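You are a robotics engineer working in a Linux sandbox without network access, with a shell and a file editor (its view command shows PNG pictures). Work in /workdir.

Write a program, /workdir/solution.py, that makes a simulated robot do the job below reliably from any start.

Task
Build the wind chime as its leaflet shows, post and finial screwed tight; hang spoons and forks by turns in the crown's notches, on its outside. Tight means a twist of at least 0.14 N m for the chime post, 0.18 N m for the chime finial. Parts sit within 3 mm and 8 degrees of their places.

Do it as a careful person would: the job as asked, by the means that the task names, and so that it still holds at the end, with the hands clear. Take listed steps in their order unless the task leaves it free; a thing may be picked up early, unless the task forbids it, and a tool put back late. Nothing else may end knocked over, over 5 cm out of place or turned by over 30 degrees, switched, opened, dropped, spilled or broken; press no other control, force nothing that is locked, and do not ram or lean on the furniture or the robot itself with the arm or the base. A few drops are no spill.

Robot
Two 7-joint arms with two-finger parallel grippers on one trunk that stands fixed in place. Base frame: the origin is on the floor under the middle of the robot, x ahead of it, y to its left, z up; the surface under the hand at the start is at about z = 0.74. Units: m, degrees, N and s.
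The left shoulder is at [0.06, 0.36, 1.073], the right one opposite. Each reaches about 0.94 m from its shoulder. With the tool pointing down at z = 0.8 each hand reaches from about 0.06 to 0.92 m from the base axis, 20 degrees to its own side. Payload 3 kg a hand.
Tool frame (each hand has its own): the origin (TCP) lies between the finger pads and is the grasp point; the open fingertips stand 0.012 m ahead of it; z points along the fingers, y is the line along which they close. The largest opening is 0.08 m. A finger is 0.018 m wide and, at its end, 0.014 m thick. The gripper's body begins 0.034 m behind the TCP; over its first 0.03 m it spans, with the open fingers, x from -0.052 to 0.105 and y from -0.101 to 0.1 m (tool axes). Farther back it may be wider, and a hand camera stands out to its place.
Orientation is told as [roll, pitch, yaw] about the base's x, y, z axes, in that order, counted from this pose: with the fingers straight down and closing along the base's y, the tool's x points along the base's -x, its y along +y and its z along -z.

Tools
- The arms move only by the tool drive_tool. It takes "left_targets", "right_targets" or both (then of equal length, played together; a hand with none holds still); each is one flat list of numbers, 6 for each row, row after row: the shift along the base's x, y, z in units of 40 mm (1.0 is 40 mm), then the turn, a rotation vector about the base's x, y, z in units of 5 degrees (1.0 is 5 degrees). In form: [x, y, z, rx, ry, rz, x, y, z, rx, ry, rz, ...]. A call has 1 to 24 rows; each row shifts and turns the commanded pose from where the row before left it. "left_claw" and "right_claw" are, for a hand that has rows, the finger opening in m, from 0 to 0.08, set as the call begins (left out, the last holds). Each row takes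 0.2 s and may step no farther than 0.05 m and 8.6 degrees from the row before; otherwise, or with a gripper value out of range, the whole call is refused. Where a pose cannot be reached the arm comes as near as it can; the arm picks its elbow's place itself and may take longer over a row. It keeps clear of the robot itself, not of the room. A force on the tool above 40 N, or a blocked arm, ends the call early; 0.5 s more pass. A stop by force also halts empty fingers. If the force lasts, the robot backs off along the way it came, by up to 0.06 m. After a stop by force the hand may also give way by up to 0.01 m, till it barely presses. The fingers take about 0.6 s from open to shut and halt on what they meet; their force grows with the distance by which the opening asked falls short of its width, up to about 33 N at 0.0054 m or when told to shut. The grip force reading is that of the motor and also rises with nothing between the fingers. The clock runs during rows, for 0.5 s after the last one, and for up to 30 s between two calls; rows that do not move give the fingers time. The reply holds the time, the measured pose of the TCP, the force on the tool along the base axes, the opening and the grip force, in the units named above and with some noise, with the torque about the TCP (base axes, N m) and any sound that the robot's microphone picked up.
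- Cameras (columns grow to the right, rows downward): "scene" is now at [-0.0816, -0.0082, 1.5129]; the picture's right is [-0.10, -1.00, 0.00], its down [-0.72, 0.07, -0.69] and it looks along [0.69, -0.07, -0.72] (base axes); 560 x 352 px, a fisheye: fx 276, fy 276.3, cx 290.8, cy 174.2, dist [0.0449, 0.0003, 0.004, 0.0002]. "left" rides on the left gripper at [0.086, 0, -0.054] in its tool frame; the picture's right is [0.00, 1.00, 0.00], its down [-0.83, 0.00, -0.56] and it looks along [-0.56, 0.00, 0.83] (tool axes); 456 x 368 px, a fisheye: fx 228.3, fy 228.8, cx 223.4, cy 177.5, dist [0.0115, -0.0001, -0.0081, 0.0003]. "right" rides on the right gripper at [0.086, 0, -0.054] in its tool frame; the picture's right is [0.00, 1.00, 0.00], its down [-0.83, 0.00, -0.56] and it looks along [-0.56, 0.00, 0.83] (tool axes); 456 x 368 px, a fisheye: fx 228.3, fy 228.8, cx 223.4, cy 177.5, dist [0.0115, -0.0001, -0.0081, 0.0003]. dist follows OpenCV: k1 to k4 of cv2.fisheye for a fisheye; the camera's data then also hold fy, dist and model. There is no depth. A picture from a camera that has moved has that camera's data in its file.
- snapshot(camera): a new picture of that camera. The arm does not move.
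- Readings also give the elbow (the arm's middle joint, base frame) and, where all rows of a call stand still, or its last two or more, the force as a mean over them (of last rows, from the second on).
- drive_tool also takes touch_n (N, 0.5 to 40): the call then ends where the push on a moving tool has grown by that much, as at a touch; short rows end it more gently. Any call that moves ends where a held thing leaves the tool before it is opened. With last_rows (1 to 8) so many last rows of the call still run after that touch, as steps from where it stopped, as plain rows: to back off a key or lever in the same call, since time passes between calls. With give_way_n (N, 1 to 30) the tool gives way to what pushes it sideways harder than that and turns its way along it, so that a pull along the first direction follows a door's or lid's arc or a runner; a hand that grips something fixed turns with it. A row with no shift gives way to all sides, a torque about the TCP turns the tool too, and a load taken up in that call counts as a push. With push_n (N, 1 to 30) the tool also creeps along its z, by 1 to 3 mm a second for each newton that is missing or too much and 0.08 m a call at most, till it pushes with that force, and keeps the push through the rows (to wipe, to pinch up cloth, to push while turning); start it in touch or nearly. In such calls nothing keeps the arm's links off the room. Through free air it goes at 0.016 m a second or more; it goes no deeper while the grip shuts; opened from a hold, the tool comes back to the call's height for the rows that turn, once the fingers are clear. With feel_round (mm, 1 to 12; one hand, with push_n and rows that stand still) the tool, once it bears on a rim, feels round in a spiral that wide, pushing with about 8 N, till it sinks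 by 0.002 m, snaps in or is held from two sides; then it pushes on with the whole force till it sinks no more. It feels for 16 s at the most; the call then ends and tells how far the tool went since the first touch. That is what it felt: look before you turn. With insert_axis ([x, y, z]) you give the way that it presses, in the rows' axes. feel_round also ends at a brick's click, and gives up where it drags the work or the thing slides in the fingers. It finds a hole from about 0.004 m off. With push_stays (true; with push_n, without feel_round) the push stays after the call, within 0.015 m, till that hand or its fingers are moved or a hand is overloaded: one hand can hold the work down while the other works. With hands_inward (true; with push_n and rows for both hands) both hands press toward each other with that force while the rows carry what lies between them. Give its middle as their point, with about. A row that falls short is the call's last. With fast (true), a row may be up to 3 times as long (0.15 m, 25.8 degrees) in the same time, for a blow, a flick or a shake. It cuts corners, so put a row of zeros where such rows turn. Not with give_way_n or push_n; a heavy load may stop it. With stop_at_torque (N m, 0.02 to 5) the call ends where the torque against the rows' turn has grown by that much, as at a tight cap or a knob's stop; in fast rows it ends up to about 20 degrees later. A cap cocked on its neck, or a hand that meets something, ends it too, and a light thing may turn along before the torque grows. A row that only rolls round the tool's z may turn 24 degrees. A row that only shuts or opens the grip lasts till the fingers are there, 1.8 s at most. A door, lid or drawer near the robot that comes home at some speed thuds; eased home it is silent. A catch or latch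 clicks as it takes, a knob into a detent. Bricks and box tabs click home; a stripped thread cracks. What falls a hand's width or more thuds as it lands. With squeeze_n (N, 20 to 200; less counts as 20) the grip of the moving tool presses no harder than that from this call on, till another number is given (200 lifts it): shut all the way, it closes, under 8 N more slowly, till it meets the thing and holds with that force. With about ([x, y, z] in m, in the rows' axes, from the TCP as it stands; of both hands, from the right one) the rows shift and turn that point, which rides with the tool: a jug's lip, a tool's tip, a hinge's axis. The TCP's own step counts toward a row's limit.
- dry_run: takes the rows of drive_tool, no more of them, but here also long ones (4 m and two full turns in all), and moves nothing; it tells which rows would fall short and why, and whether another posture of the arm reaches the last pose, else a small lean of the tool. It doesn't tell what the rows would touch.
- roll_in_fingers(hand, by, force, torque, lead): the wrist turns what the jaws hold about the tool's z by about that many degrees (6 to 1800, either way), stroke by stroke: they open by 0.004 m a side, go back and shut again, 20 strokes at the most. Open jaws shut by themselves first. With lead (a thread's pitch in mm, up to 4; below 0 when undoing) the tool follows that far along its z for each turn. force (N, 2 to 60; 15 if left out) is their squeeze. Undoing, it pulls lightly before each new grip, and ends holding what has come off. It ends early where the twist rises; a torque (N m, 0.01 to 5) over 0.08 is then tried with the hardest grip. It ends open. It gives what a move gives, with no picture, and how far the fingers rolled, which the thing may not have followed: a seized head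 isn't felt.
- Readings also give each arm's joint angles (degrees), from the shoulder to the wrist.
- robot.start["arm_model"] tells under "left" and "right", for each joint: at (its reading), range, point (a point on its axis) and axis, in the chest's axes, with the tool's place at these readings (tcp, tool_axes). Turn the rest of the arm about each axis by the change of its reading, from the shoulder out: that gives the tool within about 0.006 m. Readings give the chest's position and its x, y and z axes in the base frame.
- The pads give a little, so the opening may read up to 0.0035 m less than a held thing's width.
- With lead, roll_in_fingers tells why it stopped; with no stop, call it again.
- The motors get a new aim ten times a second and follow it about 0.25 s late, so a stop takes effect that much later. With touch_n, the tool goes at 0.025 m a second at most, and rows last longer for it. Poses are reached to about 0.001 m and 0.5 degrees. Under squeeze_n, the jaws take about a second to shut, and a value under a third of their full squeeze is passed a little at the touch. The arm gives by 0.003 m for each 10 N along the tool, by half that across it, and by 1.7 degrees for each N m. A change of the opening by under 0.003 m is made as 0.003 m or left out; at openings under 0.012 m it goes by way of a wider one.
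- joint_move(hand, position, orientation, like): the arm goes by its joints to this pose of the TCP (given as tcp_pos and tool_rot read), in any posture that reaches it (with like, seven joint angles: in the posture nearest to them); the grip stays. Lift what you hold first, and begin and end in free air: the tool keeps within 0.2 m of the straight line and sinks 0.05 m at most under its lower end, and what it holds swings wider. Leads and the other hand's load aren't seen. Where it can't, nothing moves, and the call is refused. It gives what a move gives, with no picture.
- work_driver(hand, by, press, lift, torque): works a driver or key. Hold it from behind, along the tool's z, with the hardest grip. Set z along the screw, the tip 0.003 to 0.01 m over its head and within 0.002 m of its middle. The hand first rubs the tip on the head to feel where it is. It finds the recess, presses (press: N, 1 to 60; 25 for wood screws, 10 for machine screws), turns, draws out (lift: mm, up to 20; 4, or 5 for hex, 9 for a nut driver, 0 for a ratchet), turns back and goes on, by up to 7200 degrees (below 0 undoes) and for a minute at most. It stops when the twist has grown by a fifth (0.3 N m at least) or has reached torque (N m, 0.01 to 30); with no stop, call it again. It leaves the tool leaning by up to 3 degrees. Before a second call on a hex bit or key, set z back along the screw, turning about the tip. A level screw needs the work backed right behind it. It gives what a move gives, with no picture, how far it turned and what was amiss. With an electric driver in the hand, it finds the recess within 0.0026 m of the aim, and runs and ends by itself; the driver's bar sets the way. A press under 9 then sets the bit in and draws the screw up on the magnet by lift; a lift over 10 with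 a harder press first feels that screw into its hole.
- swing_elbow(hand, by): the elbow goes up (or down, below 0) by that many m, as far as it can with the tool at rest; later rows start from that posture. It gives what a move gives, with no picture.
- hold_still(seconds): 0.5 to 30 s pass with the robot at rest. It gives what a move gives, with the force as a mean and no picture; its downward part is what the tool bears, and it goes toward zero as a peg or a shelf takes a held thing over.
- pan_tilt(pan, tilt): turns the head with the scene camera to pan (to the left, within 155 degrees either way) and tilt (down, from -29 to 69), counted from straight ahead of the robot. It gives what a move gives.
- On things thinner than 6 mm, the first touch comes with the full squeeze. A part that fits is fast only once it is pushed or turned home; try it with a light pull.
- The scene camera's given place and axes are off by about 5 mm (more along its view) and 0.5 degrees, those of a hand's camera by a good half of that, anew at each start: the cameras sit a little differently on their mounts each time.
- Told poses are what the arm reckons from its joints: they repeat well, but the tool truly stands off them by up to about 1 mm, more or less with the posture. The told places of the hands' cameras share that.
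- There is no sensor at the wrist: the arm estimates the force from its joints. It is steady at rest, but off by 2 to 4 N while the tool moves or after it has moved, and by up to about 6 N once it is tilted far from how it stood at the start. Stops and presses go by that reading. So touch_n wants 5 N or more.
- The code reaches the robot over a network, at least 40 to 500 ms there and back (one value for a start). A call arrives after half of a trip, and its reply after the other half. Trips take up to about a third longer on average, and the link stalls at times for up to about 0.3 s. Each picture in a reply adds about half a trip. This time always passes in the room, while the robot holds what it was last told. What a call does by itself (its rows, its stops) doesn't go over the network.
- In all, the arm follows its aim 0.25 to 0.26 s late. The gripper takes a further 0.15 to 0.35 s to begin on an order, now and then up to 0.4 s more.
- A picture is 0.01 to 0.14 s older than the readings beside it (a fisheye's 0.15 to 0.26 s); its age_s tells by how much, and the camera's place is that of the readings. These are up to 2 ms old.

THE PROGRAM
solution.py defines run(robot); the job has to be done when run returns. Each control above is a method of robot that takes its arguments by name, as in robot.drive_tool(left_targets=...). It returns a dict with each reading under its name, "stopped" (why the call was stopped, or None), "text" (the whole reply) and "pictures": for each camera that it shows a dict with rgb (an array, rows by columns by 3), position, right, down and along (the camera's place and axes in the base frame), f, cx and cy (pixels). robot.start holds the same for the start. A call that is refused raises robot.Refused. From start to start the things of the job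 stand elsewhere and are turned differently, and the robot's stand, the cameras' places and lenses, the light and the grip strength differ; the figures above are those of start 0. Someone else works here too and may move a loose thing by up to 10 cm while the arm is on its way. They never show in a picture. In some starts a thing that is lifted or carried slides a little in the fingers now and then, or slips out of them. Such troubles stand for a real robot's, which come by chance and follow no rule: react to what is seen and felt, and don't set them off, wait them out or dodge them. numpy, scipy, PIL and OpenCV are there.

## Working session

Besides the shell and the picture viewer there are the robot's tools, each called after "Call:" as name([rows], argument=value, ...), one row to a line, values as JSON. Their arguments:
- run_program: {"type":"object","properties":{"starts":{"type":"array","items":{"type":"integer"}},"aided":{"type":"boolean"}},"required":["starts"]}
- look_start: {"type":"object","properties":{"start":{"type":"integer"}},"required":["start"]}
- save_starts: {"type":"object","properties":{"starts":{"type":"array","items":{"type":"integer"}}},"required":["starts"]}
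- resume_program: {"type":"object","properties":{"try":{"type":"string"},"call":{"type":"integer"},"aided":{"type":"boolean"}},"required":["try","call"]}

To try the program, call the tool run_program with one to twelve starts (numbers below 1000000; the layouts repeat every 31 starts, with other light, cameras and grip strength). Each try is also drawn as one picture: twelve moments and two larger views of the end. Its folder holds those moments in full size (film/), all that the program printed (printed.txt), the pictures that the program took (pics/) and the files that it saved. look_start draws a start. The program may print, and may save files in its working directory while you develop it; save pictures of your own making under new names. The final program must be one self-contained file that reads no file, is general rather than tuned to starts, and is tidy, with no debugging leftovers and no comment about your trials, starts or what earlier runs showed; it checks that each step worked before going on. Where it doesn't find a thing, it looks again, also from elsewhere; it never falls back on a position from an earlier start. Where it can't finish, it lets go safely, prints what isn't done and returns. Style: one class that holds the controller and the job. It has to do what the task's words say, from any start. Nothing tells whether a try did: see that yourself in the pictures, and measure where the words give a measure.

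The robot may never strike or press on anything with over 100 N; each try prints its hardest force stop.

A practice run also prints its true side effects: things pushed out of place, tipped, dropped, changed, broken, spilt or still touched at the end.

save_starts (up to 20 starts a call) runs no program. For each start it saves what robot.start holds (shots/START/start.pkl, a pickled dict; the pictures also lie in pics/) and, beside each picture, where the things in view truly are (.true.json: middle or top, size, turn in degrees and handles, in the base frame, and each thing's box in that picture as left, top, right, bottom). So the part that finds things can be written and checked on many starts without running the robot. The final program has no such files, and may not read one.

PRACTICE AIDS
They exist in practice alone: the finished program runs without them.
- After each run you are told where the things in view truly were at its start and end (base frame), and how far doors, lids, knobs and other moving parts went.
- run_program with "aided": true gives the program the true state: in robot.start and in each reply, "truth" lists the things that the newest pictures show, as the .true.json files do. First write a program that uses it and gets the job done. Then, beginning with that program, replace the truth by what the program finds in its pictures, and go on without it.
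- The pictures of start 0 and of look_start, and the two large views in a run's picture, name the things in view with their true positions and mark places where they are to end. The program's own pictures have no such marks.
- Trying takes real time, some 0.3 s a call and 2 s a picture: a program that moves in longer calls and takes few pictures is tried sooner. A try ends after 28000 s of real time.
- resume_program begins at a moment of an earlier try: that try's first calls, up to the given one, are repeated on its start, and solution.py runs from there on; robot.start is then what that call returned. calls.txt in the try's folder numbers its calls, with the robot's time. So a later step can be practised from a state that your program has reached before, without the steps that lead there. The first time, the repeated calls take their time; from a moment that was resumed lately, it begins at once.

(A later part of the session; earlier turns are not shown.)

Call:
run_program(starts=[45,46,47,48,49,50,51,52,53,54,55,56], aided=true)

```text
start 45: the program ran to its end; ended at 2002 s after 906 calls; force stops 0; side effects: none; picture: runs/036_start45/film.png
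truly, at the start (base frame, m): chime foot middle [0.79, -0.039, 0.757], turned -53.0 degrees; clapper disc middle [0.672, 0.359, 0.756], turned 123.0 degrees; copper tube middle [0.82, 0.325, 0.783], turned -90.0 degrees; chime bead middle [0.736, 0.234, 0.758], turned 164.0 degrees; copper crown middle [0.844, 0.2, 0.757], turned -90.0 degrees; chime bead middle [0.639, 0.2, 0.758], turned -157.0 degrees; chime dome middle [0.714, 0.175, 0.761], turned -90.0 degrees; chime spoon middle [0.744, -0.204, 0.831], turned -83.0 degrees; chime fork middle [0.827, -0.222, 0.831], turned -83.0 degrees; chime spoon middle [0.75, -0.257, 0.831], turned -83.0 degrees; chime fork middle [0.833, -0.276, 0.831], turned -83.0 degrees; chime spoon middle [0.756, -0.311, 0.831], turned -83.0 degrees; chime fork middle [0.839, -0.33, 0.831], turned -83.0 degrees; chime spoon middle [0.763, -0.365, 0.831], turned -83.0 degrees; chime fork middle [0.845, -0.383, 0.831], turned -83.0 degrees; chime post middle [0.89, 0.324, 0.864], turned -90.0 degrees
truly, at the end (base frame, m): chime foot middle [0.644, -0.035, 0.757], turned -106.0 degrees; clapper disc middle [0.644, -0.035, 0.82], turned 3.0 degrees; copper tube middle [0.644, -0.035, 0.863], turned -164.0 degrees; chime bead middle [0.644, -0.035, 0.946], turned 89.0 degrees; copper crown middle [0.644, -0.035, 0.927], turned -103.0 degrees; chime bead middle [0.644, -0.035, 0.908], turned -110.0 degrees; chime dome middle [0.644, -0.035, 0.969], turned -103.0 degrees; chime spoon middle [0.607, 0.024, 0.884], turned -147.0 degrees; chime fork middle [0.659, 0.034, 0.884], turned 169.0 degrees; chime spoon middle [0.585, -0.072, 0.884], turned -57.0 degrees; chime fork middle [0.575, -0.02, 0.884], turned -102.0 degrees; chime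 spoon middle [0.682, -0.094, 0.884], turned 32.0 degrees; chime fork middle [0.629, -0.104, 0.884], turned -12.0 degrees; chime spoon middle [0.704, 0.003, 0.884], turned 123.0 degrees; chime fork middle [0.712, -0.049, 0.884], turned 79.0 degrees; chime post middle [0.644, -0.035, 0.878], turned -165.0 degrees

END cpu 55

start 46: the program ran to its end; ended at 1449 s after 670 calls; force stops 0; side effects: none; picture: runs/036_start46/film.png
truly, at the start (base frame, m): chime foot middle [0.748, -0.039, 0.757], turned -99.0 degrees; clapper disc middle [0.586, 0.338, 0.756], turned 179.0 degrees; copper tube middle [0.771, 0.308, 0.783], turned -89.0 degrees; chime bead middle [0.693, 0.313, 0.758], turned 97.0 degrees; copper crown middle [0.797, 0.183, 0.757], turned -89.0 degrees; chime bead middle [0.579, 0.265, 0.758], turned 130.0 degrees; chime dome middle [0.674, 0.212, 0.761], turned -158.0 degrees; chime spoon middle [0.678, -0.187, 0.831], turned -113.0 degrees; chime fork middle [0.741, -0.244, 0.831], turned -113.0 degrees; chime spoon middle [0.657, -0.237, 0.831], turned -113.0 degrees; chime fork middle [0.72, -0.294, 0.831], turned -113.0 degrees; chime spoon middle [0.636, -0.287, 0.831], turned -113.0 degrees; chime fork middle [0.699, -0.344, 0.831], turned -113.0 degrees; chime spoon middle [0.615, -0.337, 0.831], turned -113.0 degrees; chime fork middle [0.678, -0.394, 0.831], turned -113.0 degrees; chime post middle [0.841, 0.309, 0.864], turned -89.0 degrees
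truly, at the end (base frame, m): chime foot middle [0.605, 0.02, 0.757], turned -111.0 degrees; clapper disc middle [0.605, 0.02, 0.82], turned 50.0 degrees; copper tube middle [0.605, 0.019, 0.863], turned -176.0 degrees; chime bead middle [0.605, 0.019, 0.946], turned 133.0 degrees; copper crown middle [0.605, 0.019, 0.927], turned -100.0 degrees; chime bead middle [0.605, 0.019, 0.908], turned 178.0 degrees; chime dome middle [0.605, 0.02, 0.969], turned 167.0 degrees; chime spoon middle [0.537, 0.031, 0.884], turned -101.0 degrees; chime fork middle [0.564, 0.077, 0.884], turned -144.0 degrees; chime spoon middle [0.593, -0.05, 0.884], turned -10.0 degrees; chime fork middle [0.548, -0.021, 0.884], turned -56.0 degrees; chime spoon middle [0.675, 0.007, 0.884], turned 80.0 degrees; chime fork middle [0.645, -0.038, 0.884], turned 35.0 degrees; chime spoon middle [0.618, 0.088, 0.884], turned 170.0 degrees; chime fork middle [0.663, 0.059, 0.884], turned 125.0 degrees; chime post middle [0.605, 0.02, 0.878], turned -128.0 degrees

END cpu 50

start 47: the program ran to its end; ended at 1736 s after 812 calls; force stops 0; side effects: none; picture: runs/036_start47/film.png
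truly, at the start (base frame, m): chime foot middle [0.758, -0.068, 0.757], turned -77.0 degrees; clapper disc middle [0.64, 0.245, 0.756], turned -90.0 degrees; copper tube middle [0.775, 0.265, 0.783], turned -90.0 degrees; chime bead middle [0.568, 0.306, 0.75], turned -124.0 degrees; copper crown middle [0.8, 0.14, 0.757], turned -90.0 degrees; chime bead middle [0.717, 0.359, 0.75], turned -32.0 degrees; chime dome middle [0.659, 0.128, 0.761], turned -123.0 degrees; chime spoon middle [0.656, -0.261, 0.831], turned -90.0 degrees; chime fork middle [0.736, -0.289, 0.831], turned -90.0 degrees; chime spoon middle [0.656, -0.315, 0.831], turned -90.0 degrees; chime fork middle [0.737, -0.343, 0.831], turned -90.0 degrees; chime spoon middle [0.657, -0.369, 0.831], turned -90.0 degrees; chime fork middle [0.737, -0.397, 0.831], turned -90.0 degrees; chime spoon middle [0.657, -0.423, 0.831], turned -90.0 degrees; chime fork middle [0.737, -0.451, 0.831], turned -90.0 degrees; chime post middle [0.845, 0.265, 0.864], turned -90.0 degrees
truly, at the end (base frame, m): chime foot middle [0.606, -0.026, 0.757], turned -103.0 degrees; clapper disc middle [0.606, -0.026, 0.82], turned -177.0 degrees; copper tube middle [0.606, -0.026, 0.863], turned 176.0 degrees; chime bead middle [0.606, -0.027, 0.946], turned -135.0 degrees; copper crown middle [0.606, -0.026, 0.927], turned -103.0 degrees; chime bead middle [0.606, -0.026, 0.908], turned -27.0 degrees; chime dome middle [0.606, -0.027, 0.969], turned -90.0 degrees; chime spoon middle [0.569, 0.033, 0.884], turned -148.0 degrees; chime fork middle [0.622, 0.043, 0.884], turned 168.0 degrees; chime spoon middle [0.547, -0.063, 0.884], turned -58.0 degrees; chime fork middle [0.537, -0.01, 0.884], turned -105.0 degrees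; chime spoon middle [0.643, -0.085, 0.884], turned 31.0 degrees; chime fork middle [0.591, -0.094, 0.884], turned -13.0 degrees; chime spoon middle [0.665, 0.011, 0.884], turned 121.0 degrees; chime fork middle [0.674, -0.041, 0.884], turned 77.0 degrees; chime post middle [0.606, -0.026, 0.878], turned -148.0 degrees

END cpu 50

start 48: the program ran to its end; ended at 2425 s after 1252 calls; force stops 0; side effects: none; picture: runs/036_start48/film.png
truly, at the start (base frame, m): chime foot middle [0.783, -0.143, 0.757], turned 177.0 degrees; clapper disc middle [0.64, 0.195, 0.756], turned -90.0 degrees; copper tube middle [0.775, 0.215, 0.783], turned -90.0 degrees; chime bead middle [0.69, 0.304, 0.75], turned 152.0 degrees; copper crown middle [0.8, 0.09, 0.757], turned -90.0 degrees; chime bead middle [0.635, 0.124, 0.758], turned 12.0 degrees; chime dome middle [0.67, 0.065, 0.761], turned -90.0 degrees; chime spoon middle [0.749, -0.281, 0.831], turned -114.0 degrees; chime fork middle [0.811, -0.339, 0.831], turned -114.0 degrees; chime spoon middle [0.727, -0.33, 0.831], turned -114.0 degrees; chime fork middle [0.789, -0.389, 0.831], turned -114.0 degrees; chime spoon middle [0.705, -0.38, 0.831], turned -114.0 degrees; chime fork middle [0.767, -0.438, 0.831], turned -114.0 degrees; chime spoon middle [0.683, -0.429, 0.831], turned -114.0 degrees; chime fork middle [0.744, -0.487, 0.831], turned -114.0 degrees; chime post middle [0.845, 0.215, 0.864], turned -90.0 degrees
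truly, at the end (base frame, m): chime foot middle [0.611, -0.086, 0.757], turned 117.0 degrees; clapper disc middle [0.611, -0.086, 0.82], turned 180.0 degrees; copper tube middle [0.611, -0.087, 0.863], turned 179.0 degrees; chime bead middle [0.611, -0.087, 0.908], turned 169.0 degrees; copper crown middle [0.611, -0.086, 0.927], turned -105.0 degrees; chime bead middle [0.611, -0.087, 0.946], turned -3.0 degrees; chime dome middle [0.611, -0.087, 0.969], turned -63.0 degrees; chime spoon middle [0.576, -0.026, 0.884], turned -151.0 degrees; chime fork middle [0.628, -0.019, 0.884], turned 163.0 degrees; chime spoon middle [0.551, -0.12, 0.884], turned -61.0 degrees; chime fork middle [0.544, -0.068, 0.884], turned -105.0 degrees; chime spoon middle [0.646, -0.147, 0.884], turned 29.0 degrees; chime fork middle [0.593, -0.153, 0.884], turned -16.0 degrees; chime spoon middle [0.671, -0.052, 0.884], turned 119.0 degrees; chime fork middle [0.677, -0.105, 0.884], turned 75.0 degrees; chime post middle [0.611, -0.086, 0.878], turned -164.0 degrees
Trouble: the finial slipped out of the fingers
Trouble: the finial slipped out of the fingers
Trouble: the fork 4 does not hook on
Trouble: the fork 4 does not hook on
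Trouble: the fork 4 does not hook on
Trouble: the fork 4 does not hook on
Trouble: the fork 4 does not hook on

END cpu 57

start 49: the program ran to its end; ended at 1582 s after 754 calls; force stops 0; side effects: none; picture: runs/036_start49/film.png
truly, at the start (base frame, m): chime foot middle [0.837, 0.034, 0.757], turned 157.0 degrees; clapper disc middle [0.717, 0.474, 0.748], turned 70.0 degrees; copper tube middle [0.775, 0.365, 0.783], turned -90.0 degrees; chime bead middle [0.629, 0.309, 0.758], turned 27.0 degrees; copper crown middle [0.8, 0.24, 0.757], turned -90.0 degrees; chime bead middle [0.533, 0.363, 0.75], turned 39.0 degrees; chime dome middle [0.67, 0.215, 0.761], turned -90.0 degrees; chime spoon middle [0.713, -0.134, 0.831], turned -102.0 degrees; chime fork middle [0.785, -0.178, 0.831], turned -102.0 degrees; chime spoon middle [0.701, -0.186, 0.831], turned -102.0 degrees; chime fork middle [0.774, -0.231, 0.831], turned -102.0 degrees; chime spoon middle [0.69, -0.239, 0.831], turned -102.0 degrees; chime fork middle [0.762, -0.284, 0.831], turned -102.0 degrees; chime spoon middle [0.678, -0.292, 0.831], turned -102.0 degrees; chime fork middle [0.751, -0.336, 0.831], turned -102.0 degrees; chime post middle [0.845, 0.365, 0.864], turned -90.0 degrees
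truly, at the end (base frame, m): chime foot middle [0.594, 0.043, 0.757], turned 118.0 degrees; clapper disc middle [0.594, 0.043, 0.82], turned -38.0 degrees; copper tube middle [0.594, 0.044, 0.863], turned 175.0 degrees; chime bead middle [0.595, 0.043, 0.946], turned -1.0 degrees; copper crown middle [0.595, 0.043, 0.927], turned -100.0 degrees; chime bead middle [0.594, 0.043, 0.908], turned 6.0 degrees; chime dome middle [0.595, 0.043, 0.969], turned -69.0 degrees; chime spoon middle [0.526, 0.055, 0.884], turned -101.0 degrees; chime fork middle [0.555, 0.101, 0.884], turned -144.0 degrees; chime spoon middle [0.583, -0.025, 0.884], turned -9.0 degrees; chime fork middle [0.537, 0.003, 0.884], turned -55.0 degrees; chime spoon middle [0.664, 0.03, 0.884], turned 80.0 degrees; chime fork middle [0.635, -0.013, 0.884], turned 35.0 degrees; chime spoon middle [0.607, 0.113, 0.884], turned 171.0 degrees; chime fork middle [0.652, 0.083, 0.884], turned 124.0 degrees; chime post middle [0.594, 0.043, 0.878], turned -144.0 degrees

END cpu 50

start 50: the program ran to its end; ended at 2018 s after 1020 calls; force stops 0; side effects: none; picture: runs/036_start50/film.png
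truly, at the start (base frame, m): chime foot middle [0.747, -0.058, 0.757], turned -17.0 degrees; clapper disc middle [0.653, 0.247, 0.756], turned 94.0 degrees; copper tube middle [0.825, 0.265, 0.783], turned -90.0 degrees; chime bead middle [0.634, 0.34, 0.75], turned -108.0 degrees; copper crown middle [0.85, 0.14, 0.757], turned -90.0 degrees; chime bead middle [0.704, 0.354, 0.75], turned 124.0 degrees; chime dome middle [0.72, 0.115, 0.761], turned -90.0 degrees; chime spoon middle [0.793, -0.241, 0.831], turned -97.0 degrees; chime fork middle [0.869, -0.279, 0.831], turned -97.0 degrees; chime spoon middle [0.787, -0.295, 0.831], turned -97.0 degrees; chime fork middle [0.862, -0.333, 0.831], turned -97.0 degrees; chime spoon middle [0.78, -0.349, 0.831], turned -97.0 degrees; chime fork middle [0.856, -0.386, 0.831], turned -97.0 degrees; chime spoon middle [0.773, -0.402, 0.831], turned -97.0 degrees; chime fork middle [0.849, -0.44, 0.831], turned -97.0 degrees; chime post middle [0.895, 0.265, 0.864], turned -90.0 degrees
truly, at the end (base frame, m): chime foot middle [0.653, -0.052, 0.757], turned -39.0 degrees; clapper disc middle [0.654, -0.052, 0.82], turned 2.0 degrees; copper tube middle [0.653, -0.053, 0.863], turned -173.0 degrees; chime bead middle [0.653, -0.052, 0.946], turned -93.0 degrees; copper crown middle [0.653, -0.052, 0.927], turned -104.0 degrees; chime bead middle [0.653, -0.053, 0.908], turned 139.0 degrees; chime dome middle [0.653, -0.052, 0.969], turned -60.0 degrees; chime spoon middle [0.618, 0.006, 0.884], turned -148.0 degrees; chime fork middle [0.869, -0.279, 0.831], turned -97.0 degrees; chime spoon middle [0.593, -0.089, 0.884], turned -58.0 degrees; chime fork middle [0.863, -0.333, 0.831], turned -97.0 degrees; chime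 spoon middle [0.69, -0.112, 0.884], turned 32.0 degrees; chime fork middle [0.856, -0.386, 0.831], turned -97.0 degrees; chime spoon middle [0.744, -0.109, 0.745], turned 14.0 degrees; chime fork middle [0.849, -0.44, 0.831], turned -97.0 degrees; chime post middle [0.653, -0.052, 0.878], turned -139.0 degrees
Trouble: the crown slipped out of the fingers
Trouble: the crown slipped out of the fingers
Trouble: the finial slipped out of the fingers
Trouble: the finial slipped out of the fingers
Trouble: the spoon 4 slipped out of the fingers
Trouble: the spoon 4 is lost
Trouble: the spoon 4 is lost
Trouble: the spoon 4 is lost
Trouble: the spoon 4 is lost
Trouble: the spoon 4 is lost
Trouble: the spoon 4 is lost
Not done: hang spoon 4, hang fork 1, hang fork 2, hang fork 3, hang fork 4, take the hand clear

END cpu 125

start 51: the program ran to its end; ended at 1460 s after 863 calls; force stops 0; side effects: none; picture: runs/036_start51/film.png
truly, at the start (base frame, m): chime foot middle [0.838, -0.066, 0.757], turned 5.0 degrees; clapper disc middle [0.571, 0.137, 0.755], turned 27.0 degrees; copper tube middle [0.775, 0.265, 0.783], turned -90.0 degrees; chime bead middle [0.721, 0.285, 0.758], turned -62.0 degrees; copper crown middle [0.8, 0.14, 0.757], turned -90.0 degrees; chime bead middle [0.635, 0.353, 0.75], turned 54.0 degrees; chime dome middle [0.706, 0.36, 0.753], turned 163.0 degrees; chime spoon middle [0.626, -0.209, 0.831], turned -80.0 degrees; chime fork middle [0.71, -0.223, 0.831], turned -80.0 degrees; chime spoon middle [0.635, -0.263, 0.831], turned -80.0 degrees; chime fork middle [0.719, -0.276, 0.831], turned -80.0 degrees; chime spoon middle [0.645, -0.316, 0.831], turned -80.0 degrees; chime fork middle [0.728, -0.329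, 0.831], turned -80.0 degrees; chime spoon middle [0.654, -0.369, 0.831], turned -80.0 degrees; chime fork middle [0.738, -0.383, 0.831], turned -80.0 degrees; chime post middle [0.845, 0.265, 0.864], turned -90.0 degrees
truly, at the end (base frame, m): chime foot middle [0.651, -0.02, 0.757], turned 0.0 degrees; clapper disc middle [0.651, -0.02, 0.82], turned 5.0 degrees; copper tube middle [0.651, -0.021, 0.863], turned -174.0 degrees; chime bead middle [0.651, -0.02, 0.908], turned -9.0 degrees; copper crown middle [0.651, -0.02, 0.927], turned -101.0 degrees; chime bead middle [0.651, -0.021, 0.946], turned -27.0 degrees; chime dome middle [0.651, -0.021, 0.969], turned 124.0 degrees; chime spoon middle [0.626, -0.209, 0.831], turned -80.0 degrees; chime fork middle [0.71, -0.223, 0.831], turned -80.0 degrees; chime spoon middle [0.635, -0.263, 0.831], turned -80.0 degrees; chime fork middle [0.719, -0.276, 0.831], turned -80.0 degrees; chime spoon middle [0.645, -0.316, 0.831], turned -80.0 degrees; chime fork middle [0.728, -0.329, 0.831], turned -80.0 degrees; chime spoon middle [0.654, -0.369, 0.831], turned -80.0 degrees; chime fork middle [0.738, -0.383, 0.831], turned -80.0 degrees; chime post middle [0.651, -0.02, 0.878], turned -127.0 degrees
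Trouble: the finial slipped out of the fingers
Trouble: the finial could not be grasped
Trouble: the finial could not be grasped
Trouble: the finial could not be grasped
Trouble: the finial could not be grasped
Trouble: the finial could not be grasped
Trouble: the finial could not be grasped
Not done: screw on the finial, find the notches, hang spoon 1, hang spoon 2, hang spoon 3, hang spoon 4, hang fork 1, hang fork 2, hang fork 3, hang fork 4, take the hand clear

END cpu 55

start 52: the program ran to its end; ended at 1712 s after 879 calls; force stops 0; side effects: none; picture: runs/036_start52/film.png
truly, at the start (base frame, m): chime foot middle [0.733, -0.013, 0.757], turned -10.0 degrees; clapper disc middle [0.595, 0.344, 0.756], turned -75.0 degrees; copper tube middle [0.766, 0.331, 0.783], turned -82.0 degrees; chime bead middle [0.681, 0.319, 0.758], turned -171.0 degrees; copper crown middle [0.809, 0.211, 0.757], turned -82.0 degrees; chime bead middle [0.63, 0.273, 0.758], turned 91.0 degrees; chime dome middle [0.666, 0.19, 0.761], turned -154.0 degrees; chime spoon middle [0.69, -0.144, 0.831], turned -91.0 degrees; chime fork middle [0.77, -0.173, 0.831], turned -91.0 degrees; chime spoon middle [0.689, -0.198, 0.831], turned -91.0 degrees; chime fork middle [0.769, -0.227, 0.831], turned -91.0 degrees; chime spoon middle [0.688, -0.252, 0.831], turned -91.0 degrees; chime fork middle [0.768, -0.281, 0.831], turned -91.0 degrees; chime spoon middle [0.688, -0.306, 0.831], turned -91.0 degrees; chime fork middle [0.767, -0.335, 0.831], turned -91.0 degrees; chime post middle [0.836, 0.341, 0.864], turned -82.0 degrees
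truly, at the end (base frame, m): chime foot middle [0.599, 0.014, 0.757], turned -137.0 degrees; clapper disc middle [0.599, 0.015, 0.82], turned -174.0 degrees; copper tube middle [0.6, 0.014, 0.863], turned -172.0 degrees; chime bead middle [0.6, 0.014, 0.908], turned -120.0 degrees; copper crown middle [0.6, 0.014, 0.927], turned -101.0 degrees; chime bead middle [0.6, 0.014, 0.946], turned 66.0 degrees; chime dome middle [0.6, 0.014, 0.969], turned 160.0 degrees; chime spoon middle [0.531, 0.027, 0.884], turned -101.0 degrees; chime fork middle [0.56, 0.072, 0.884], turned -146.0 degrees; chime spoon middle [0.587, -0.055, 0.884], turned -12.0 degrees; chime fork middle [0.543, -0.025, 0.884], turned -59.0 degrees; chime spoon middle [0.669, 0.002, 0.884], turned 79.0 degrees; chime fork middle [0.64, -0.043, 0.884], turned 34.0 degrees; chime spoon middle [0.613, 0.084, 0.884], turned 169.0 degrees; chime fork middle [0.658, 0.054, 0.884], turned 125.0 degrees; chime post middle [0.599, 0.014, 0.878], turned 124.0 degrees
Trouble: the finial slipped out of the fingers

END cpu 51

start 53: the program ran to its end; ended at 1500 s after 758 calls; force stops 0; side effects: none; picture: runs/036_start53/film.png
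truly, at the start (base frame, m): chime foot middle [0.752, -0.071, 0.757], turned -12.0 degrees; clapper disc middle [0.601, 0.369, 0.748], turned 161.0 degrees; copper tube middle [0.773, 0.259, 0.783], turned -87.0 degrees; chime bead middle [0.693, 0.347, 0.75], turned -13.0 degrees; copper crown middle [0.804, 0.135, 0.757], turned -87.0 degrees; chime bead middle [0.664, 0.275, 0.758], turned -31.0 degrees; chime dome middle [0.675, 0.104, 0.761], turned -87.0 degrees; chime spoon middle [0.688, -0.299, 0.831], turned -73.0 degrees; chime fork middle [0.772, -0.303, 0.831], turned -73.0 degrees; chime spoon middle [0.703, -0.351, 0.831], turned -73.0 degrees; chime fork middle [0.788, -0.355, 0.831], turned -73.0 degrees; chime spoon middle [0.719, -0.402, 0.831], turned -73.0 degrees; chime fork middle [0.804, -0.406, 0.831], turned -73.0 degrees; chime spoon middle [0.734, -0.454, 0.831], turned -73.0 degrees; chime fork middle [0.819, -0.458, 0.831], turned -73.0 degrees; chime post middle [0.843, 0.262, 0.864], turned -87.0 degrees
truly, at the end (base frame, m): chime foot middle [0.611, -0.048, 0.757], turned -7.0 degrees; clapper disc middle [0.611, -0.048, 0.82], turned 46.0 degrees; copper tube middle [0.611, -0.048, 0.863], turned 154.0 degrees; chime bead middle [0.611, -0.048, 0.908], turned -2.0 degrees; copper crown middle [0.61, -0.048, 0.927], turned -105.0 degrees; chime bead middle [0.61, -0.048, 0.946], turned 19.0 degrees; chime dome middle [0.61, -0.048, 0.969], turned -62.0 degrees; chime spoon middle [0.544, -0.029, 0.884], turned -106.0 degrees; chime fork middle [0.576, 0.012, 0.884], turned -150.0 degrees; chime spoon middle [0.592, -0.115, 0.884], turned -16.0 degrees; chime fork middle [0.551, -0.082, 0.884], turned -60.0 degrees;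 chime spoon middle [0.677, -0.066, 0.884], turned 74.0 degrees; chime fork middle [0.645, -0.109, 0.884], turned 30.0 degrees; chime spoon middle [0.628, 0.018, 0.884], turned 164.0 degrees; chime fork middle [0.67, -0.014, 0.884], turned 120.0 degrees; chime post middle [0.611, -0.048, 0.878], turned -121.0 degrees

END cpu 49

start 54: the program ran to its end; ended at 1624 s after 755 calls; force stops 0; side effects: none; picture: runs/036_start54/film.png
truly, at the start (base frame, m): chime foot middle [0.695, -0.183, 0.757], turned -55.0 degrees; clapper disc middle [0.639, 0.274, 0.748], turned 9.0 degrees; copper tube middle [0.775, 0.165, 0.783], turned -90.0 degrees; chime bead middle [0.712, 0.189, 0.758], turned 20.0 degrees; copper crown middle [0.8, 0.04, 0.757], turned -90.0 degrees; chime bead middle [0.562, 0.112, 0.75], turned 158.0 degrees; chime dome middle [0.596, 0.051, 0.761], turned 95.0 degrees; chime spoon middle [0.712, -0.338, 0.831], turned -101.0 degrees; chime fork middle [0.785, -0.382, 0.831], turned -101.0 degrees; chime spoon middle [0.701, -0.391, 0.831], turned -101.0 degrees; chime fork middle [0.774, -0.434, 0.831], turned -101.0 degrees; chime spoon middle [0.69, -0.444, 0.831], turned -101.0 degrees; chime fork middle [0.763, -0.487, 0.831], turned -101.0 degrees; chime spoon middle [0.68, -0.497, 0.831], turned -101.0 degrees; chime fork middle [0.752, -0.54, 0.831], turned -101.0 degrees; chime post middle [0.845, 0.165, 0.864], turned -90.0 degrees
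truly, at the end (base frame, m): chime foot middle [0.615, -0.134, 0.757], turned -64.0 degrees; clapper disc middle [0.615, -0.134, 0.82], turned -95.0 degrees; copper tube middle [0.615, -0.133, 0.863], turned -179.0 degrees; chime bead middle [0.615, -0.134, 0.908], turned -30.0 degrees; copper crown middle [0.615, -0.134, 0.927], turned -112.0 degrees; chime bead middle [0.615, -0.134, 0.946], turned 119.0 degrees; chime dome middle [0.615, -0.134, 0.969], turned 66.0 degrees; chime spoon middle [0.589, -0.071, 0.884], turned -157.0 degrees; chime fork middle [0.641, -0.07, 0.884], turned 157.0 degrees; chime spoon middle [0.551, -0.16, 0.884], turned -67.0 degrees; chime fork middle [0.55, -0.107, 0.884], turned -112.0 degrees; chime spoon middle [0.642, -0.198, 0.884], turned 22.0 degrees; chime fork middle [0.589, -0.198, 0.884], turned -23.0 degrees; chime spoon middle [0.679, -0.108, 0.884], turned 112.0 degrees; chime fork middle [0.68, -0.161, 0.884], turned 67.0 degrees; chime post middle [0.615, -0.134, 0.878], turned -122.0 degrees

END cpu 55

start 55: the program ran to its end; ended at 1812 s after 992 calls; force stops 0; side effects: none; picture: runs/036_start55/film.png
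truly, at the start (base frame, m): chime foot middle [0.788, -0.085, 0.757], turned 127.0 degrees; clapper disc middle [0.691, 0.221, 0.756], turned -143.0 degrees; copper tube middle [0.825, 0.265, 0.783], turned -90.0 degrees; chime bead middle [0.764, 0.361, 0.75], turned 59.0 degrees; copper crown middle [0.85, 0.14, 0.757], turned -90.0 degrees; chime bead middle [0.666, 0.127, 0.758], turned -116.0 degrees; chime dome middle [0.692, 0.382, 0.753], turned 150.0 degrees; chime spoon middle [0.671, -0.266, 0.831], turned -74.0 degrees; chime fork middle [0.755, -0.27, 0.831], turned -74.0 degrees; chime spoon middle [0.686, -0.317, 0.831], turned -74.0 degrees; chime fork middle [0.771, -0.322, 0.831], turned -74.0 degrees; chime spoon middle [0.701, -0.369, 0.831], turned -74.0 degrees; chime fork middle [0.786, -0.373, 0.831], turned -74.0 degrees; chime spoon middle [0.716, -0.421, 0.831], turned -74.0 degrees; chime fork middle [0.801, -0.425, 0.831], turned -74.0 degrees; chime post middle [0.895, 0.265, 0.864], turned -90.0 degrees
truly, at the end (base frame, m): chime foot middle [0.653, -0.048, 0.757], turned 83.0 degrees; clapper disc middle [0.653, -0.048, 0.82], turned 138.0 degrees; copper tube middle [0.653, -0.048, 0.863], turned 139.0 degrees; chime bead middle [0.653, -0.048, 0.908], turned -5.0 degrees; copper crown middle [0.653, -0.047, 0.927], turned -103.0 degrees; chime bead middle [0.653, -0.048, 0.946], turned -2.0 degrees; chime dome middle [0.653, -0.048, 0.969], turned 121.0 degrees; chime spoon middle [0.615, 0.012, 0.884], turned -150.0 degrees; chime fork middle [0.669, 0.021, 0.884], turned 164.0 degrees; chime spoon middle [0.593, -0.085, 0.884], turned -60.0 degrees; chime fork middle [0.584, -0.032, 0.884], turned -104.0 degrees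; chime spoon middle [0.69, -0.106, 0.884], turned 32.0 degrees; chime fork middle [0.638, -0.115, 0.884], turned -15.0 degrees; chime spoon middle [0.712, -0.011, 0.884], turned 120.0 degrees; chime fork middle [0.722, -0.063, 0.884], turned 76.0 degrees; chime post middle [0.653, -0.048, 0.878], turned -166.0 degrees
Trouble: the tube slipped out of the fingers
Trouble: the tube slipped out of the fingers

END cpu 66

start 56: the program ran to its end; ended at 1773 s after 783 calls; force stops 0; side effects: none; picture: runs/036_start56/film.png
truly, at the start (base frame, m): chime foot middle [0.824, -0.085, 0.757], turned -128.0 degrees; clapper disc middle [0.6, 0.336, 0.753], turned 51.0 degrees; copper tube middle [0.775, 0.265, 0.783], turned -90.0 degrees; chime bead middle [0.691, 0.367, 0.75], turned -118.0 degrees; copper crown middle [0.8, 0.14, 0.757], turned -90.0 degrees; chime bead middle [0.6, 0.234, 0.758], turned 2.0 degrees; chime dome middle [0.677, 0.189, 0.761], turned -8.0 degrees; chime spoon middle [0.663, -0.264, 0.831], turned -91.0 degrees; chime fork middle [0.742, -0.293, 0.831], turned -91.0 degrees; chime spoon middle [0.662, -0.318, 0.831], turned -91.0 degrees; chime fork middle [0.741, -0.347, 0.831], turned -91.0 degrees; chime spoon middle [0.661, -0.372, 0.831], turned -91.0 degrees; chime fork middle [0.741, -0.401, 0.831], turned -91.0 degrees; chime spoon middle [0.66, -0.426, 0.831], turned -91.0 degrees; chime fork middle [0.74, -0.455, 0.831], turned -91.0 degrees; chime post middle [0.845, 0.265, 0.864], turned -90.0 degrees
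truly, at the end (base frame, m): chime foot middle [0.606, -0.032, 0.757], turned -178.0 degrees; clapper disc middle [0.607, -0.033, 0.82], turned 2.0 degrees; copper tube middle [0.606, -0.033, 0.863], turned 180.0 degrees; chime bead middle [0.607, -0.033, 0.908], turned -160.0 degrees; copper crown middle [0.606, -0.032, 0.927], turned -104.0 degrees; chime bead middle [0.606, -0.032, 0.946], turned -31.0 degrees; chime dome middle [0.607, -0.033, 0.969], turned -25.0 degrees; chime spoon middle [0.539, -0.015, 0.884], turned -104.0 degrees; chime fork middle [0.742, -0.293, 0.831], turned -91.0 degrees; chime spoon middle [0.589, -0.099, 0.884], turned -14.0 degrees; chime fork middle [0.741, -0.347, 0.831], turned -91.0 degrees; chime spoon middle [0.675, -0.048, 0.884], turned 76.0 degrees; chime fork middle [0.741, -0.401, 0.831], turned -91.0 degrees; chime spoon middle [0.606, -0.278, 0.751], turned 114.0 degrees; chime fork middle [0.74, -0.455, 0.831], turned -91.0 degrees; chime post middle [0.606, -0.032, 0.878], turned -162.0 degrees
Trouble: the tube slipped out of the fingers
Trouble: the spoon 1 slipped out of the fingers
Trouble: the spoon 4 slipped out of the fingers
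Trouble: the spoon 4 is lost
Trouble: the spoon 4 is lost
Trouble: the spoon 4 is lost
Trouble: the spoon 4 is lost
Trouble: the spoon 4 is lost
Trouble: the spoon 4 is lost
Not done: hang spoon 4, hang fork 1, hang fork 2, hang fork 3, hang fork 4, take the hand clear

END cpu 48
```

```bash
cd /workdir; cat dev/sk.sh dev/lg.sh dev/tr.sh; grep -n "Trouble" runs/036_start51/log.txt | head; grep -n "Trouble" runs/036_start48/log.txt | head
```

```text
#!/bin/bash
# sk.sh run from_pattern [lines] : log without the motion lines
grep -v 'stops so far\|joints allow\|hardest press\|^      \.\|^      view\|>>\|cand' /workdir/runs/$1/log.txt | sed -e 's/, / /g' -e 's/^ *//' -e 's/\[ */[/g' -e 's/  */ /g' | awk -v a="$2" '$0~a{f=1} f{print}' | head -${3:-40} | cut -c1-130
#!/bin/bash
# lg.sh run from_pattern to_pattern [tail]
grep -v 'stops so far\|joints allow\|hardest press' /workdir/runs/$1/log.txt | sed -e 's/drive //' -e 's/, / /g' -e 's/the commanded pose.*//' -e 's/the force on the tool changed by as much as was asked/TOUCH/' -e 's/^ *//' -e 's/\[ */[/g' -e 's/  */ /g' | awk -v a="$2" -v b="$3" '$0~a{f=1} f{print; if($0~b && n++>=0) exit}' | tail -${4:-200} | cut -c1-${5:-150}
#!/bin/bash
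# tr.sh run before after nth
f=/workdir/runs/$1/log.txt
grep -v 'stops so far' $f | grep -v 'joints allow' | grep -v '^      view' | sed -e 's/drive //' -e 's/, / /g' -e 's/the commanded pose.*//' -e 's/the force on the tool changed by as much as was asked/TOUCH/' -e 's/^ *//' > /workdir/tmp/l.txt
n=$(grep -n '^Trouble' /workdir/tmp/l.txt | sed -n "${4:-1}p" | cut -d: -f1)
echo "== $1"; sed -n "$((n-${2:-8})),$((n+${3:-0}))p" /workdir/tmp/l.txt | cut -c1-170
964:Trouble: the finial slipped out of the fingers
1056:Trouble: the finial could not be grasped
1138:Trouble: the finial could not be grasped
1219:Trouble: the finial could not be grasped
1301:Trouble: the finial could not be grasped
1381:Trouble: the finial could not be grasped
1462:Trouble: the finial could not be grasped
1144:Trouble: the finial slipped out of the fingers
1194:Trouble: the finial slipped out of the fingers
1769:Trouble: the fork 4 does not hook on
1839:Trouble: the fork 4 does not hook on
1916:Trouble: the fork 4 does not hook on
1988:Trouble: the fork 4 does not hook on
2059:Trouble: the fork 4 does not hook on
```

View /workdir/runs/036_start51/film.png

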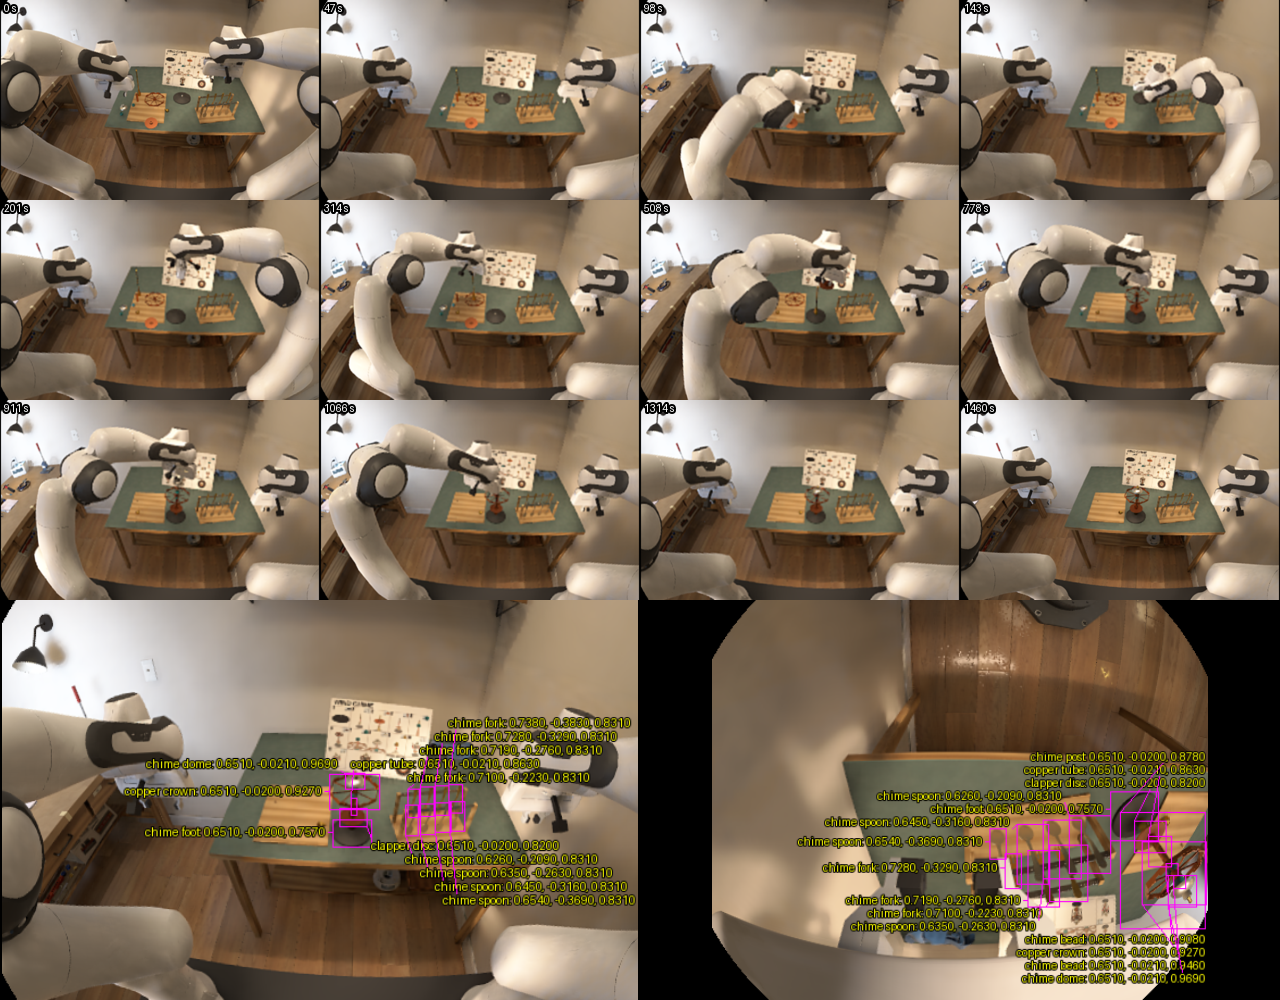

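```bash
cd /workdir && sed -n 925,1060p runs/036_start51/log.txt | grep -v 'stops so far\|joints allow\|hardest press\|^      view\|cand' | sed -e 's/drive //' -e 's/, / /g' -e 's/^ *//' | grep -v '^\.' | cut -c1-150; sed -n 950,964p runs/036_start51/log.txt | cut -c1-170
```

```text
#538 make_room finial . [0.6483 -0.0204 0.7399]
#538 study finial
study finial [0.6365 0.2417 0.7607] -22 90 0.76
#545 grasp left finial .
#545 close_in left finial .
#545 study finial
close finial [0.6368 0.2417 0.7607] [ 0.925 -0.381  0.   ] 0.54
close finial [0.6368 0.242  0.7607] [ 0.925 -0.381  0.   ] 0.55
close finial [0.6368 0.242  0.7607] [ 0.925 -0.381  0.   ] 0.59
#558 carry_near left (-77.88,43.79)
#560 check_held left
held [-0.1 -0.3  0.2] [-0.2  0.9 -0. ] 0.47
#561 sight_tip -77.88 0.255 0.012
>> 562 heard: thud
>> 562 stopped in row 20 (left hand): the held thing left the tool; the commanded pose is now the measured one
Trouble: the finial slipped out of the fingers
#562 recover
#562 back_off left
#562 back_off right
#562 park left
#568 park right
#568 find_lost
#568 search left finial
#575 fit_finial
#575 set_on_thread finial 0.255 0.012
#575 thread finial 0.255 0.012
#575 take_part finial 0.255
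#575 make_room finial . [0.6483 -0.0204 0.7399]
#575 study finial
study finial [0.6515 0.0906 0.766 ] -53 118 0.6
#585 make_room finial . [0.6483 -0.0204 0.7399]
#585 study finial
#585 lay_aside finial [0.6483 -0.0204 0.7399]
#585 grasp left finial .
#585 close_in left finial .
#585 study finial
#585 search left finial
#590 close_in left finial .
#590 study finial
study finial [0.6514 0.0913 0.766 ] -57 118 0.6
#600 search left finial
#605 close_in left finial .
#605 study finial
study finial [0.6522 0.0913 0.766 ] -60 118 0.6
#615 search left finial
Trouble: the finial could not be grasped
#620 recover
#620 back_off left
#620 back_off right
#620 park left
      .555 drive l t988 [0.6476, 0.2381, 0.7644] [-0.8, 46.2, -23.4] F [0.7, -0.7, 3.3] Tz -0.15 w 0.0419 0.1 q 22 68 -14 58 5 101 -13
      .556 drive l t989 [0.6474, 0.2378, 0.7645] [-0.8, 46.2, -23.3] F [1.5, -1.6, 3.1] Tz -0.18 w 0.0419 0.0 q 22 68 -14 58 5 101 -13
      .557 drive l t991 [0.6473, 0.2378, 0.7644] [-0.8, 46.2, -23.3] F [1.4, -1.6, 3.1] Tz -0.19 w 0.025 32.7 q 22 68 -14 58 5 101 -13
      .558 drive l t992 [0.6469, 0.2377, 0.7951] [-0.8, 46.2, -23.3] F [-0.4, -1.1, 1.5] Tz -0.3 w 0.025 33.0 q 22 64 -14 60 4 102 -13
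    #558 carry_near left (-77.88,43.79)
      .559 drive l t998 [0.6464, 0.1774, 0.7952] [-0.2, -33.9, -71.5] F [-0.5, 0.7, -1.5] Tz 0.15 w 0.025 33.3 q -23 43 39 121 32 11 -98
      .560 drive l t999 [0.6472, 0.1709, 0.795] [-0.3, -44.1, -77.4] F [1.6, 1.5, -3.3] Tz -0.04 w 0.025 32.9 q -34 51 48 119 32 15 -110
    #560 check_held left
      view 105
  held [-0.1 -0.3  0.2] [-0.2  0.9 -0. ] 0.47
   #561 sight_tip -77.88 0.255 0.012
      .562 drive l t1004 [0.6471, 0.1702, 1.0259] [0.4, -44.0, -77.9] F [1.4, 0.7, -2.3] Tz 0.09 w 0.0 23.0 q -50 20 64 122 39 37 -96
    >> 562 heard: thud
    >> 562 stopped in row 20 (left hand): the held thing left the tool; the commanded pose is now the measured one
Trouble: the finial slipped out of the fingers
```

```bash
cd /workdir && sed -n 1700,1775p runs/036_start48/log.txt | grep -v 'stops so far\|joints allow\|hardest press\|cand' | sed -e 's/drive //' -e 's/, / /g' -e 's/^ *//' -e 's/the force on the tool changed by as much as was asked/TOUCH/' | cut -c1-150 | head -70
```

```text
.1023 r t2044 [0.7404 -0.4848 0.8947] [-0.1 0.1 -24.5] F [-0.3 2.5 0.6] Tz -0.04 w 0.0139 34.2 q -9 36 -2 92 1 51 14
.1024 r t2046 [0.7408 -0.4847 0.9102] [-0.1 0.1 -24.5] F [-0.7 0.5 -0.4] Tz 0.0 w 0.0139 34.4 q -9 35 -2 92 1 53 14
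.1025 r t2048 [0.7239 -0.4776 0.9101] [-0.1 0.1 -24.5] F [-0.4 2.9 0.1] Tz 0.05 w 0.0139 33.7 q -8 32 -2 97 1 51 14
.1026 r t2050 [0.7234 -0.4774 0.9503] [-0.1 0.2 -24.5] F [-1.5 1.5 -0.8] Tz -0.08 w 0.0139 34.4 q -8 29 -2 96 1 55 14
#1026 sight_notch fork 4
#1026 facing .
.1027 r t2052 [0.7234 -0.477 1.0315] [0.4 0.1 -24.5] F [-0.1 0.6 0.0] Tz 0.01 w 0.0139 34.0 q -8 24 -2 92 1 65 14
.1028 r t2058 [0.7113 -0.3089 1.0313] [-0.5 0.0 70.9] F [-0.1 1.4 0.4] Tz -0.08 w 0.0139 33.8 q -8 20 14 98 -6 62 -63
.1029 r t2063 [0.6994 -0.1486 1.0309] [-0.1 0.1 162.0] F [-0.2 1.5 0.0] Tz -0.02 w 0.0139 33.9 q -6 27 30 91 -14 66 -135
.1030 r t2065 [0.7005 -0.146 0.9723] [-0.1 0.0 162.4] F [-0.6 1.2 -0.5] Tz 0.02 w 0.0139 34.0 q -6 31 29 95 -16 59 -134
view 165
crown [ 0.6088 -0.0831  0.9149] 26.9 0.46
#1031 facing .
.1032 r t2068 [0.6997 -0.1131 0.9662] [-0.2 0.0 161.8] F [-0.4 1.9 -1.2] Tz -0.02 w 0.0139 33.7 q -2 33 29 92 -18 60 -131
view 166
crown [ 0.6096 -0.0843  0.9155] 27.2 0.44
#1033 hook_on .
#1033 check_held right
view 167
held [-0.   0.   0.6] [ 0.   0.1 -0.8] 0.62
#1034 facing .
.1035 r t2071 [0.681 -0.1068 0.9639] [0.3 0.0 162.3] F [-0.2 1.4 0.4] Tz 0.06 w 0.0139 34.3 q -3 31 29 96 -17 58 -130
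.1036 r t2074 [0.6812 -0.1069 0.9488] [0.3 0.0 162.3] F [-0.4 1.8 -0.2] Tz -0.01 w 0.0139 33.8 q -2 32 29 97 -18 57 -129
>> 1036 stopped in row 11 (right hand): TOUCH; the commanded pose now lies on the row's line as far along as the tool got
hook [-0.5042 -0.3358  3.9158]
.1037 r t2075 [0.6811 -0.1072 0.9638] [0.3 0.0 162.3] F [-1.0 1.6 0.2] Tz 0.01 w 0.0139 33.8 q -3 31 29 96 -17 58 -130
.1038 r t2076 [0.6792 -0.1063 0.9636] [0.0 0.2 162.3] F [-0.7 1.4 0.7] Tz 0.14 w 0.0139 34.5 q -3 30 29 97 -17 57 -130
.1039 r t2077 [0.6785 -0.1062 0.9646] [0.0 0.3 162.3] F [0.2 1.4 0.9] Tz 0.11 w 0.0139 33.9 q -3 30 30 97 -17 57 -130
.1040 r t2079 [0.6787 -0.1062 0.9633] [0.0 0.2 162.3] F [-0.3 0.2 0.4] Tz 0.09 w 0.0139 34.2 q -3 30 29 97 -17 57 -130
.1041 r t2082 [0.6792 -0.1067 0.9492] [0.0 0.2 162.3] F [0.5 1.3 1.0] Tz 0.02 w 0.0139 33.9 q -3 31 29 97 -18 56 -129
>> 1041 stopped in row 10 (right hand): TOUCH; the commanded pose now lies on the row's line as far along as the tool got
hook [1.4811 0.1131 4.3158]
.1042 r t2083 [0.6779 -0.1064 0.9641] [0.0 0.2 162.3] F [-0.6 2.6 -0.4] Tz -0.06 w 0.0139 34.2 q -3 30 30 97 -17 57 -130
.1043 r t2084 [0.6794 -0.1081 0.9634] [0.0 0.2 162.3] F [-1.0 1.7 -0.7] Tz 0.01 w 0.0139 33.9 q -3 30 29 97 -17 57 -130
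.1044 r t2085 [0.6794 -0.1081 0.9636] [0.0 0.2 162.3] F [-0.6 1.6 -0.7] Tz 0.01 w 0.0139 34.0 q -3 30 29 97 -17 57 -130
.1045 r t2086 [0.6792 -0.1092 0.9638] [0.0 0.2 162.3] F [-0.5 1.7 -0.3] Tz 0.01 w 0.0139 34.1 q -3 30 30 97 -17 57 -130
.1046 r t2088 [0.6784 -0.1083 0.9638] [0.0 0.2 162.3] F [0.0 1.0 -0.6] Tz -0.01 w 0.0139 33.4 q -3 30 30 97 -17 57 -130
.1047 r t2090 [0.679 -0.1083 0.9492] [0.0 0.2 162.3] F [-0.1 1.8 2.2] Tz 0.05 w 0.0139 33.9 q -3 31 29 98 -18 56 -129
>> 1047 stopped in row 10 (right hand): TOUCH; the commanded pose now lies on the row's line as far along as the tool got
hook [1.1836 1.6979 4.3158]
.1048 r t2092 [0.6786 -0.1082 0.9637] [0.0 0.2 162.3] F [0.1 1.4 -0.1] Tz 0.01 w 0.0139 34.1 q -3 30 30 97 -17 57 -130
.1049 r t2093 [0.6802 -0.1054 0.9634] [0.0 0.2 162.3] F [0.3 1.4 0.4] Tz -0.11 w 0.0139 34.0 q -3 30 29 96 -17 58 -130
.1050 r t2094 [0.6802 -0.1052 0.9647] [0.0 0.2 162.3] F [0.4 1.4 0.3] Tz -0.09 w 0.0139 34.1 q -3 30 30 96 -17 58 -130
.1051 r t2095 [0.6802 -0.1053 0.9633] [0.0 0.2 162.3] F [-0.7 1.7 0.2] Tz -0.07 w 0.0139 33.8 q -3 30 29 96 -17 58 -130
.1052 r t2096 [0.6802 -0.1053 0.9634] [0.0 0.2 162.3] F [-0.8 1.7 0.3] Tz -0.06 w 0.0139 33.9 q -3 30 29 96 -17 58 -130
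.1053 r t2099 [0.6801 -0.1056 0.9498] [0.0 0.2 162.3] F [-0.9 2.0 0.5] Tz 0.03 w 0.0139 33.3 q -2 31 29 97 -18 56 -129
>> 1053 stopped in row 10 (right hand): TOUCH; the commanded pose now lies on the row's line as far along as the tool got
hook [ 0.9594 -1.209   4.9158]
.1054 r t2100 [0.6797 -0.1047 0.9642] [0.0 0.2 162.3] F [-2.3 0.5 -0.8] Tz -0.02 w 0.0139 33.9 q -3 30 30 96 -17 58 -130
.1055 r t2102 [0.6815 -0.109 0.964] [0.0 -0.1 162.0] F [0.5 2.0 -1.6] Tz 0.07 w 0.0139 33.7 q -3 30 29 96 -17 58 -130
.1056 r t2103 [0.6809 -0.1086 0.964] [0.0 -0.1 162.0] F [0.6 0.9 0.2] Tz 0.07 w 0.0139 33.8 q -3 30 30 96 -17 58 -130
.1057 r t2104 [0.6811 -0.1089 0.9637] [0.0 -0.1 162.0] F [0.2 1.1 0.1] Tz 0.1 w 0.0139 34.1 q -3 30 30 96 -17 58 -130
.1058 r t2107 [0.6814 -0.1089 0.9494] [0.0 -0.1 162.0] F [0.8 1.9 0.6] Tz 0.03 w 0.0139 33.8 q -3 32 29 97 -18 56 -129
>> 1058 stopped in row 10 (right hand): TOUCH; the commanded pose now lies on the row's line as far along as the tool got
hook [-1.3146  1.5372  4.516 ]
.1059 r t2108 [0.6816 -0.1088 0.9635] [0.0 -0.1 162.0] F [-1.2 0.8 0.2] Tz -0.06 w 0.0139 34.1 q -3 30 30 96 -17 58 -130
.1060 r t2109 [0.6813 -0.1066 0.9647] [0.0 -0.1 162.0] F [-0.4 -0.1 0.8] Tz 0.05 w 0.0139 33.7 q -3 31 30 96 -17 58 -130
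.1061 r t2110 [0.6817 -0.1055 0.9636] [0.0 -0.1 162.0] F [0.1 0.2 -0.4] Tz 0.02 w 0.0139 33.9 q -3 31 29 96 -17 58 -130
.1062 r t2112 [0.6826 -0.1059 0.9633] [0.0 -0.1 162.0] F [-0.7 0.1 0.0] Tz 0.05 w 0.0139 33.8 q -3 31 29 96 -17 58 -130
.1063 r t2113 [0.6815 -0.1054 0.9644] [0.0 -0.1 162.0] F [-0.6 1.1 1.0] Tz 0.0 w 0.0139 33.8 q -3 31 30 96 -17 58 -130
.1064 r t2116 [0.6824 -0.1064 0.9492] [0.0 -0.2 162.0] F [0.0 0.9 1.8] Tz 0.04 w 0.0139 33.8 q -2 32 29 96 -18 56 -129
>> 1064 stopped in row 10 (right hand): TOUCH; the commanded pose now lies on the row's line as far along as the tool got
hook [-1.5143 -1.1487  4.3161]
.1065 r t2117 [0.6824 -0.1053 0.964] [0.0 -0.1 162.0] F [-0.9 2.9 -0.8] Tz -0.06 w 0.0139 33.8 q -3 31 29 96 -17 58 -130
.1066 r t2118 [0.6823 -0.1076 0.9637] [0.0 0.4 162.5] F [-1.6 2.7 -0.8] Tz 0.04 w 0.0139 33.6 q -3 31 29 96 -18 58 -130
.1067 r t2121 [0.6829 -0.1076 0.9489] [0.0 0.3 162.5] F [-0.2 1.6 1.4] Tz 0.03 w 0.0139 34.1 q -3 32 29 97 -18 56 -130
>> 1067 stopped in row 10 (right hand): TOUCH; the commanded pose now lies on the row's line as far along as the tool got
hook [-2.3072 -0.1579  4.0157]
.1068 r t2122 [0.6827 -0.108 0.9639] [0.0 0.4 162.5] F [-0.3 0.4 -0.4] Tz -0.1 w 0.0139 34.4 q -3 31 29 96 -18 58 -130
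Trouble: the fork 4 does not hook on
```

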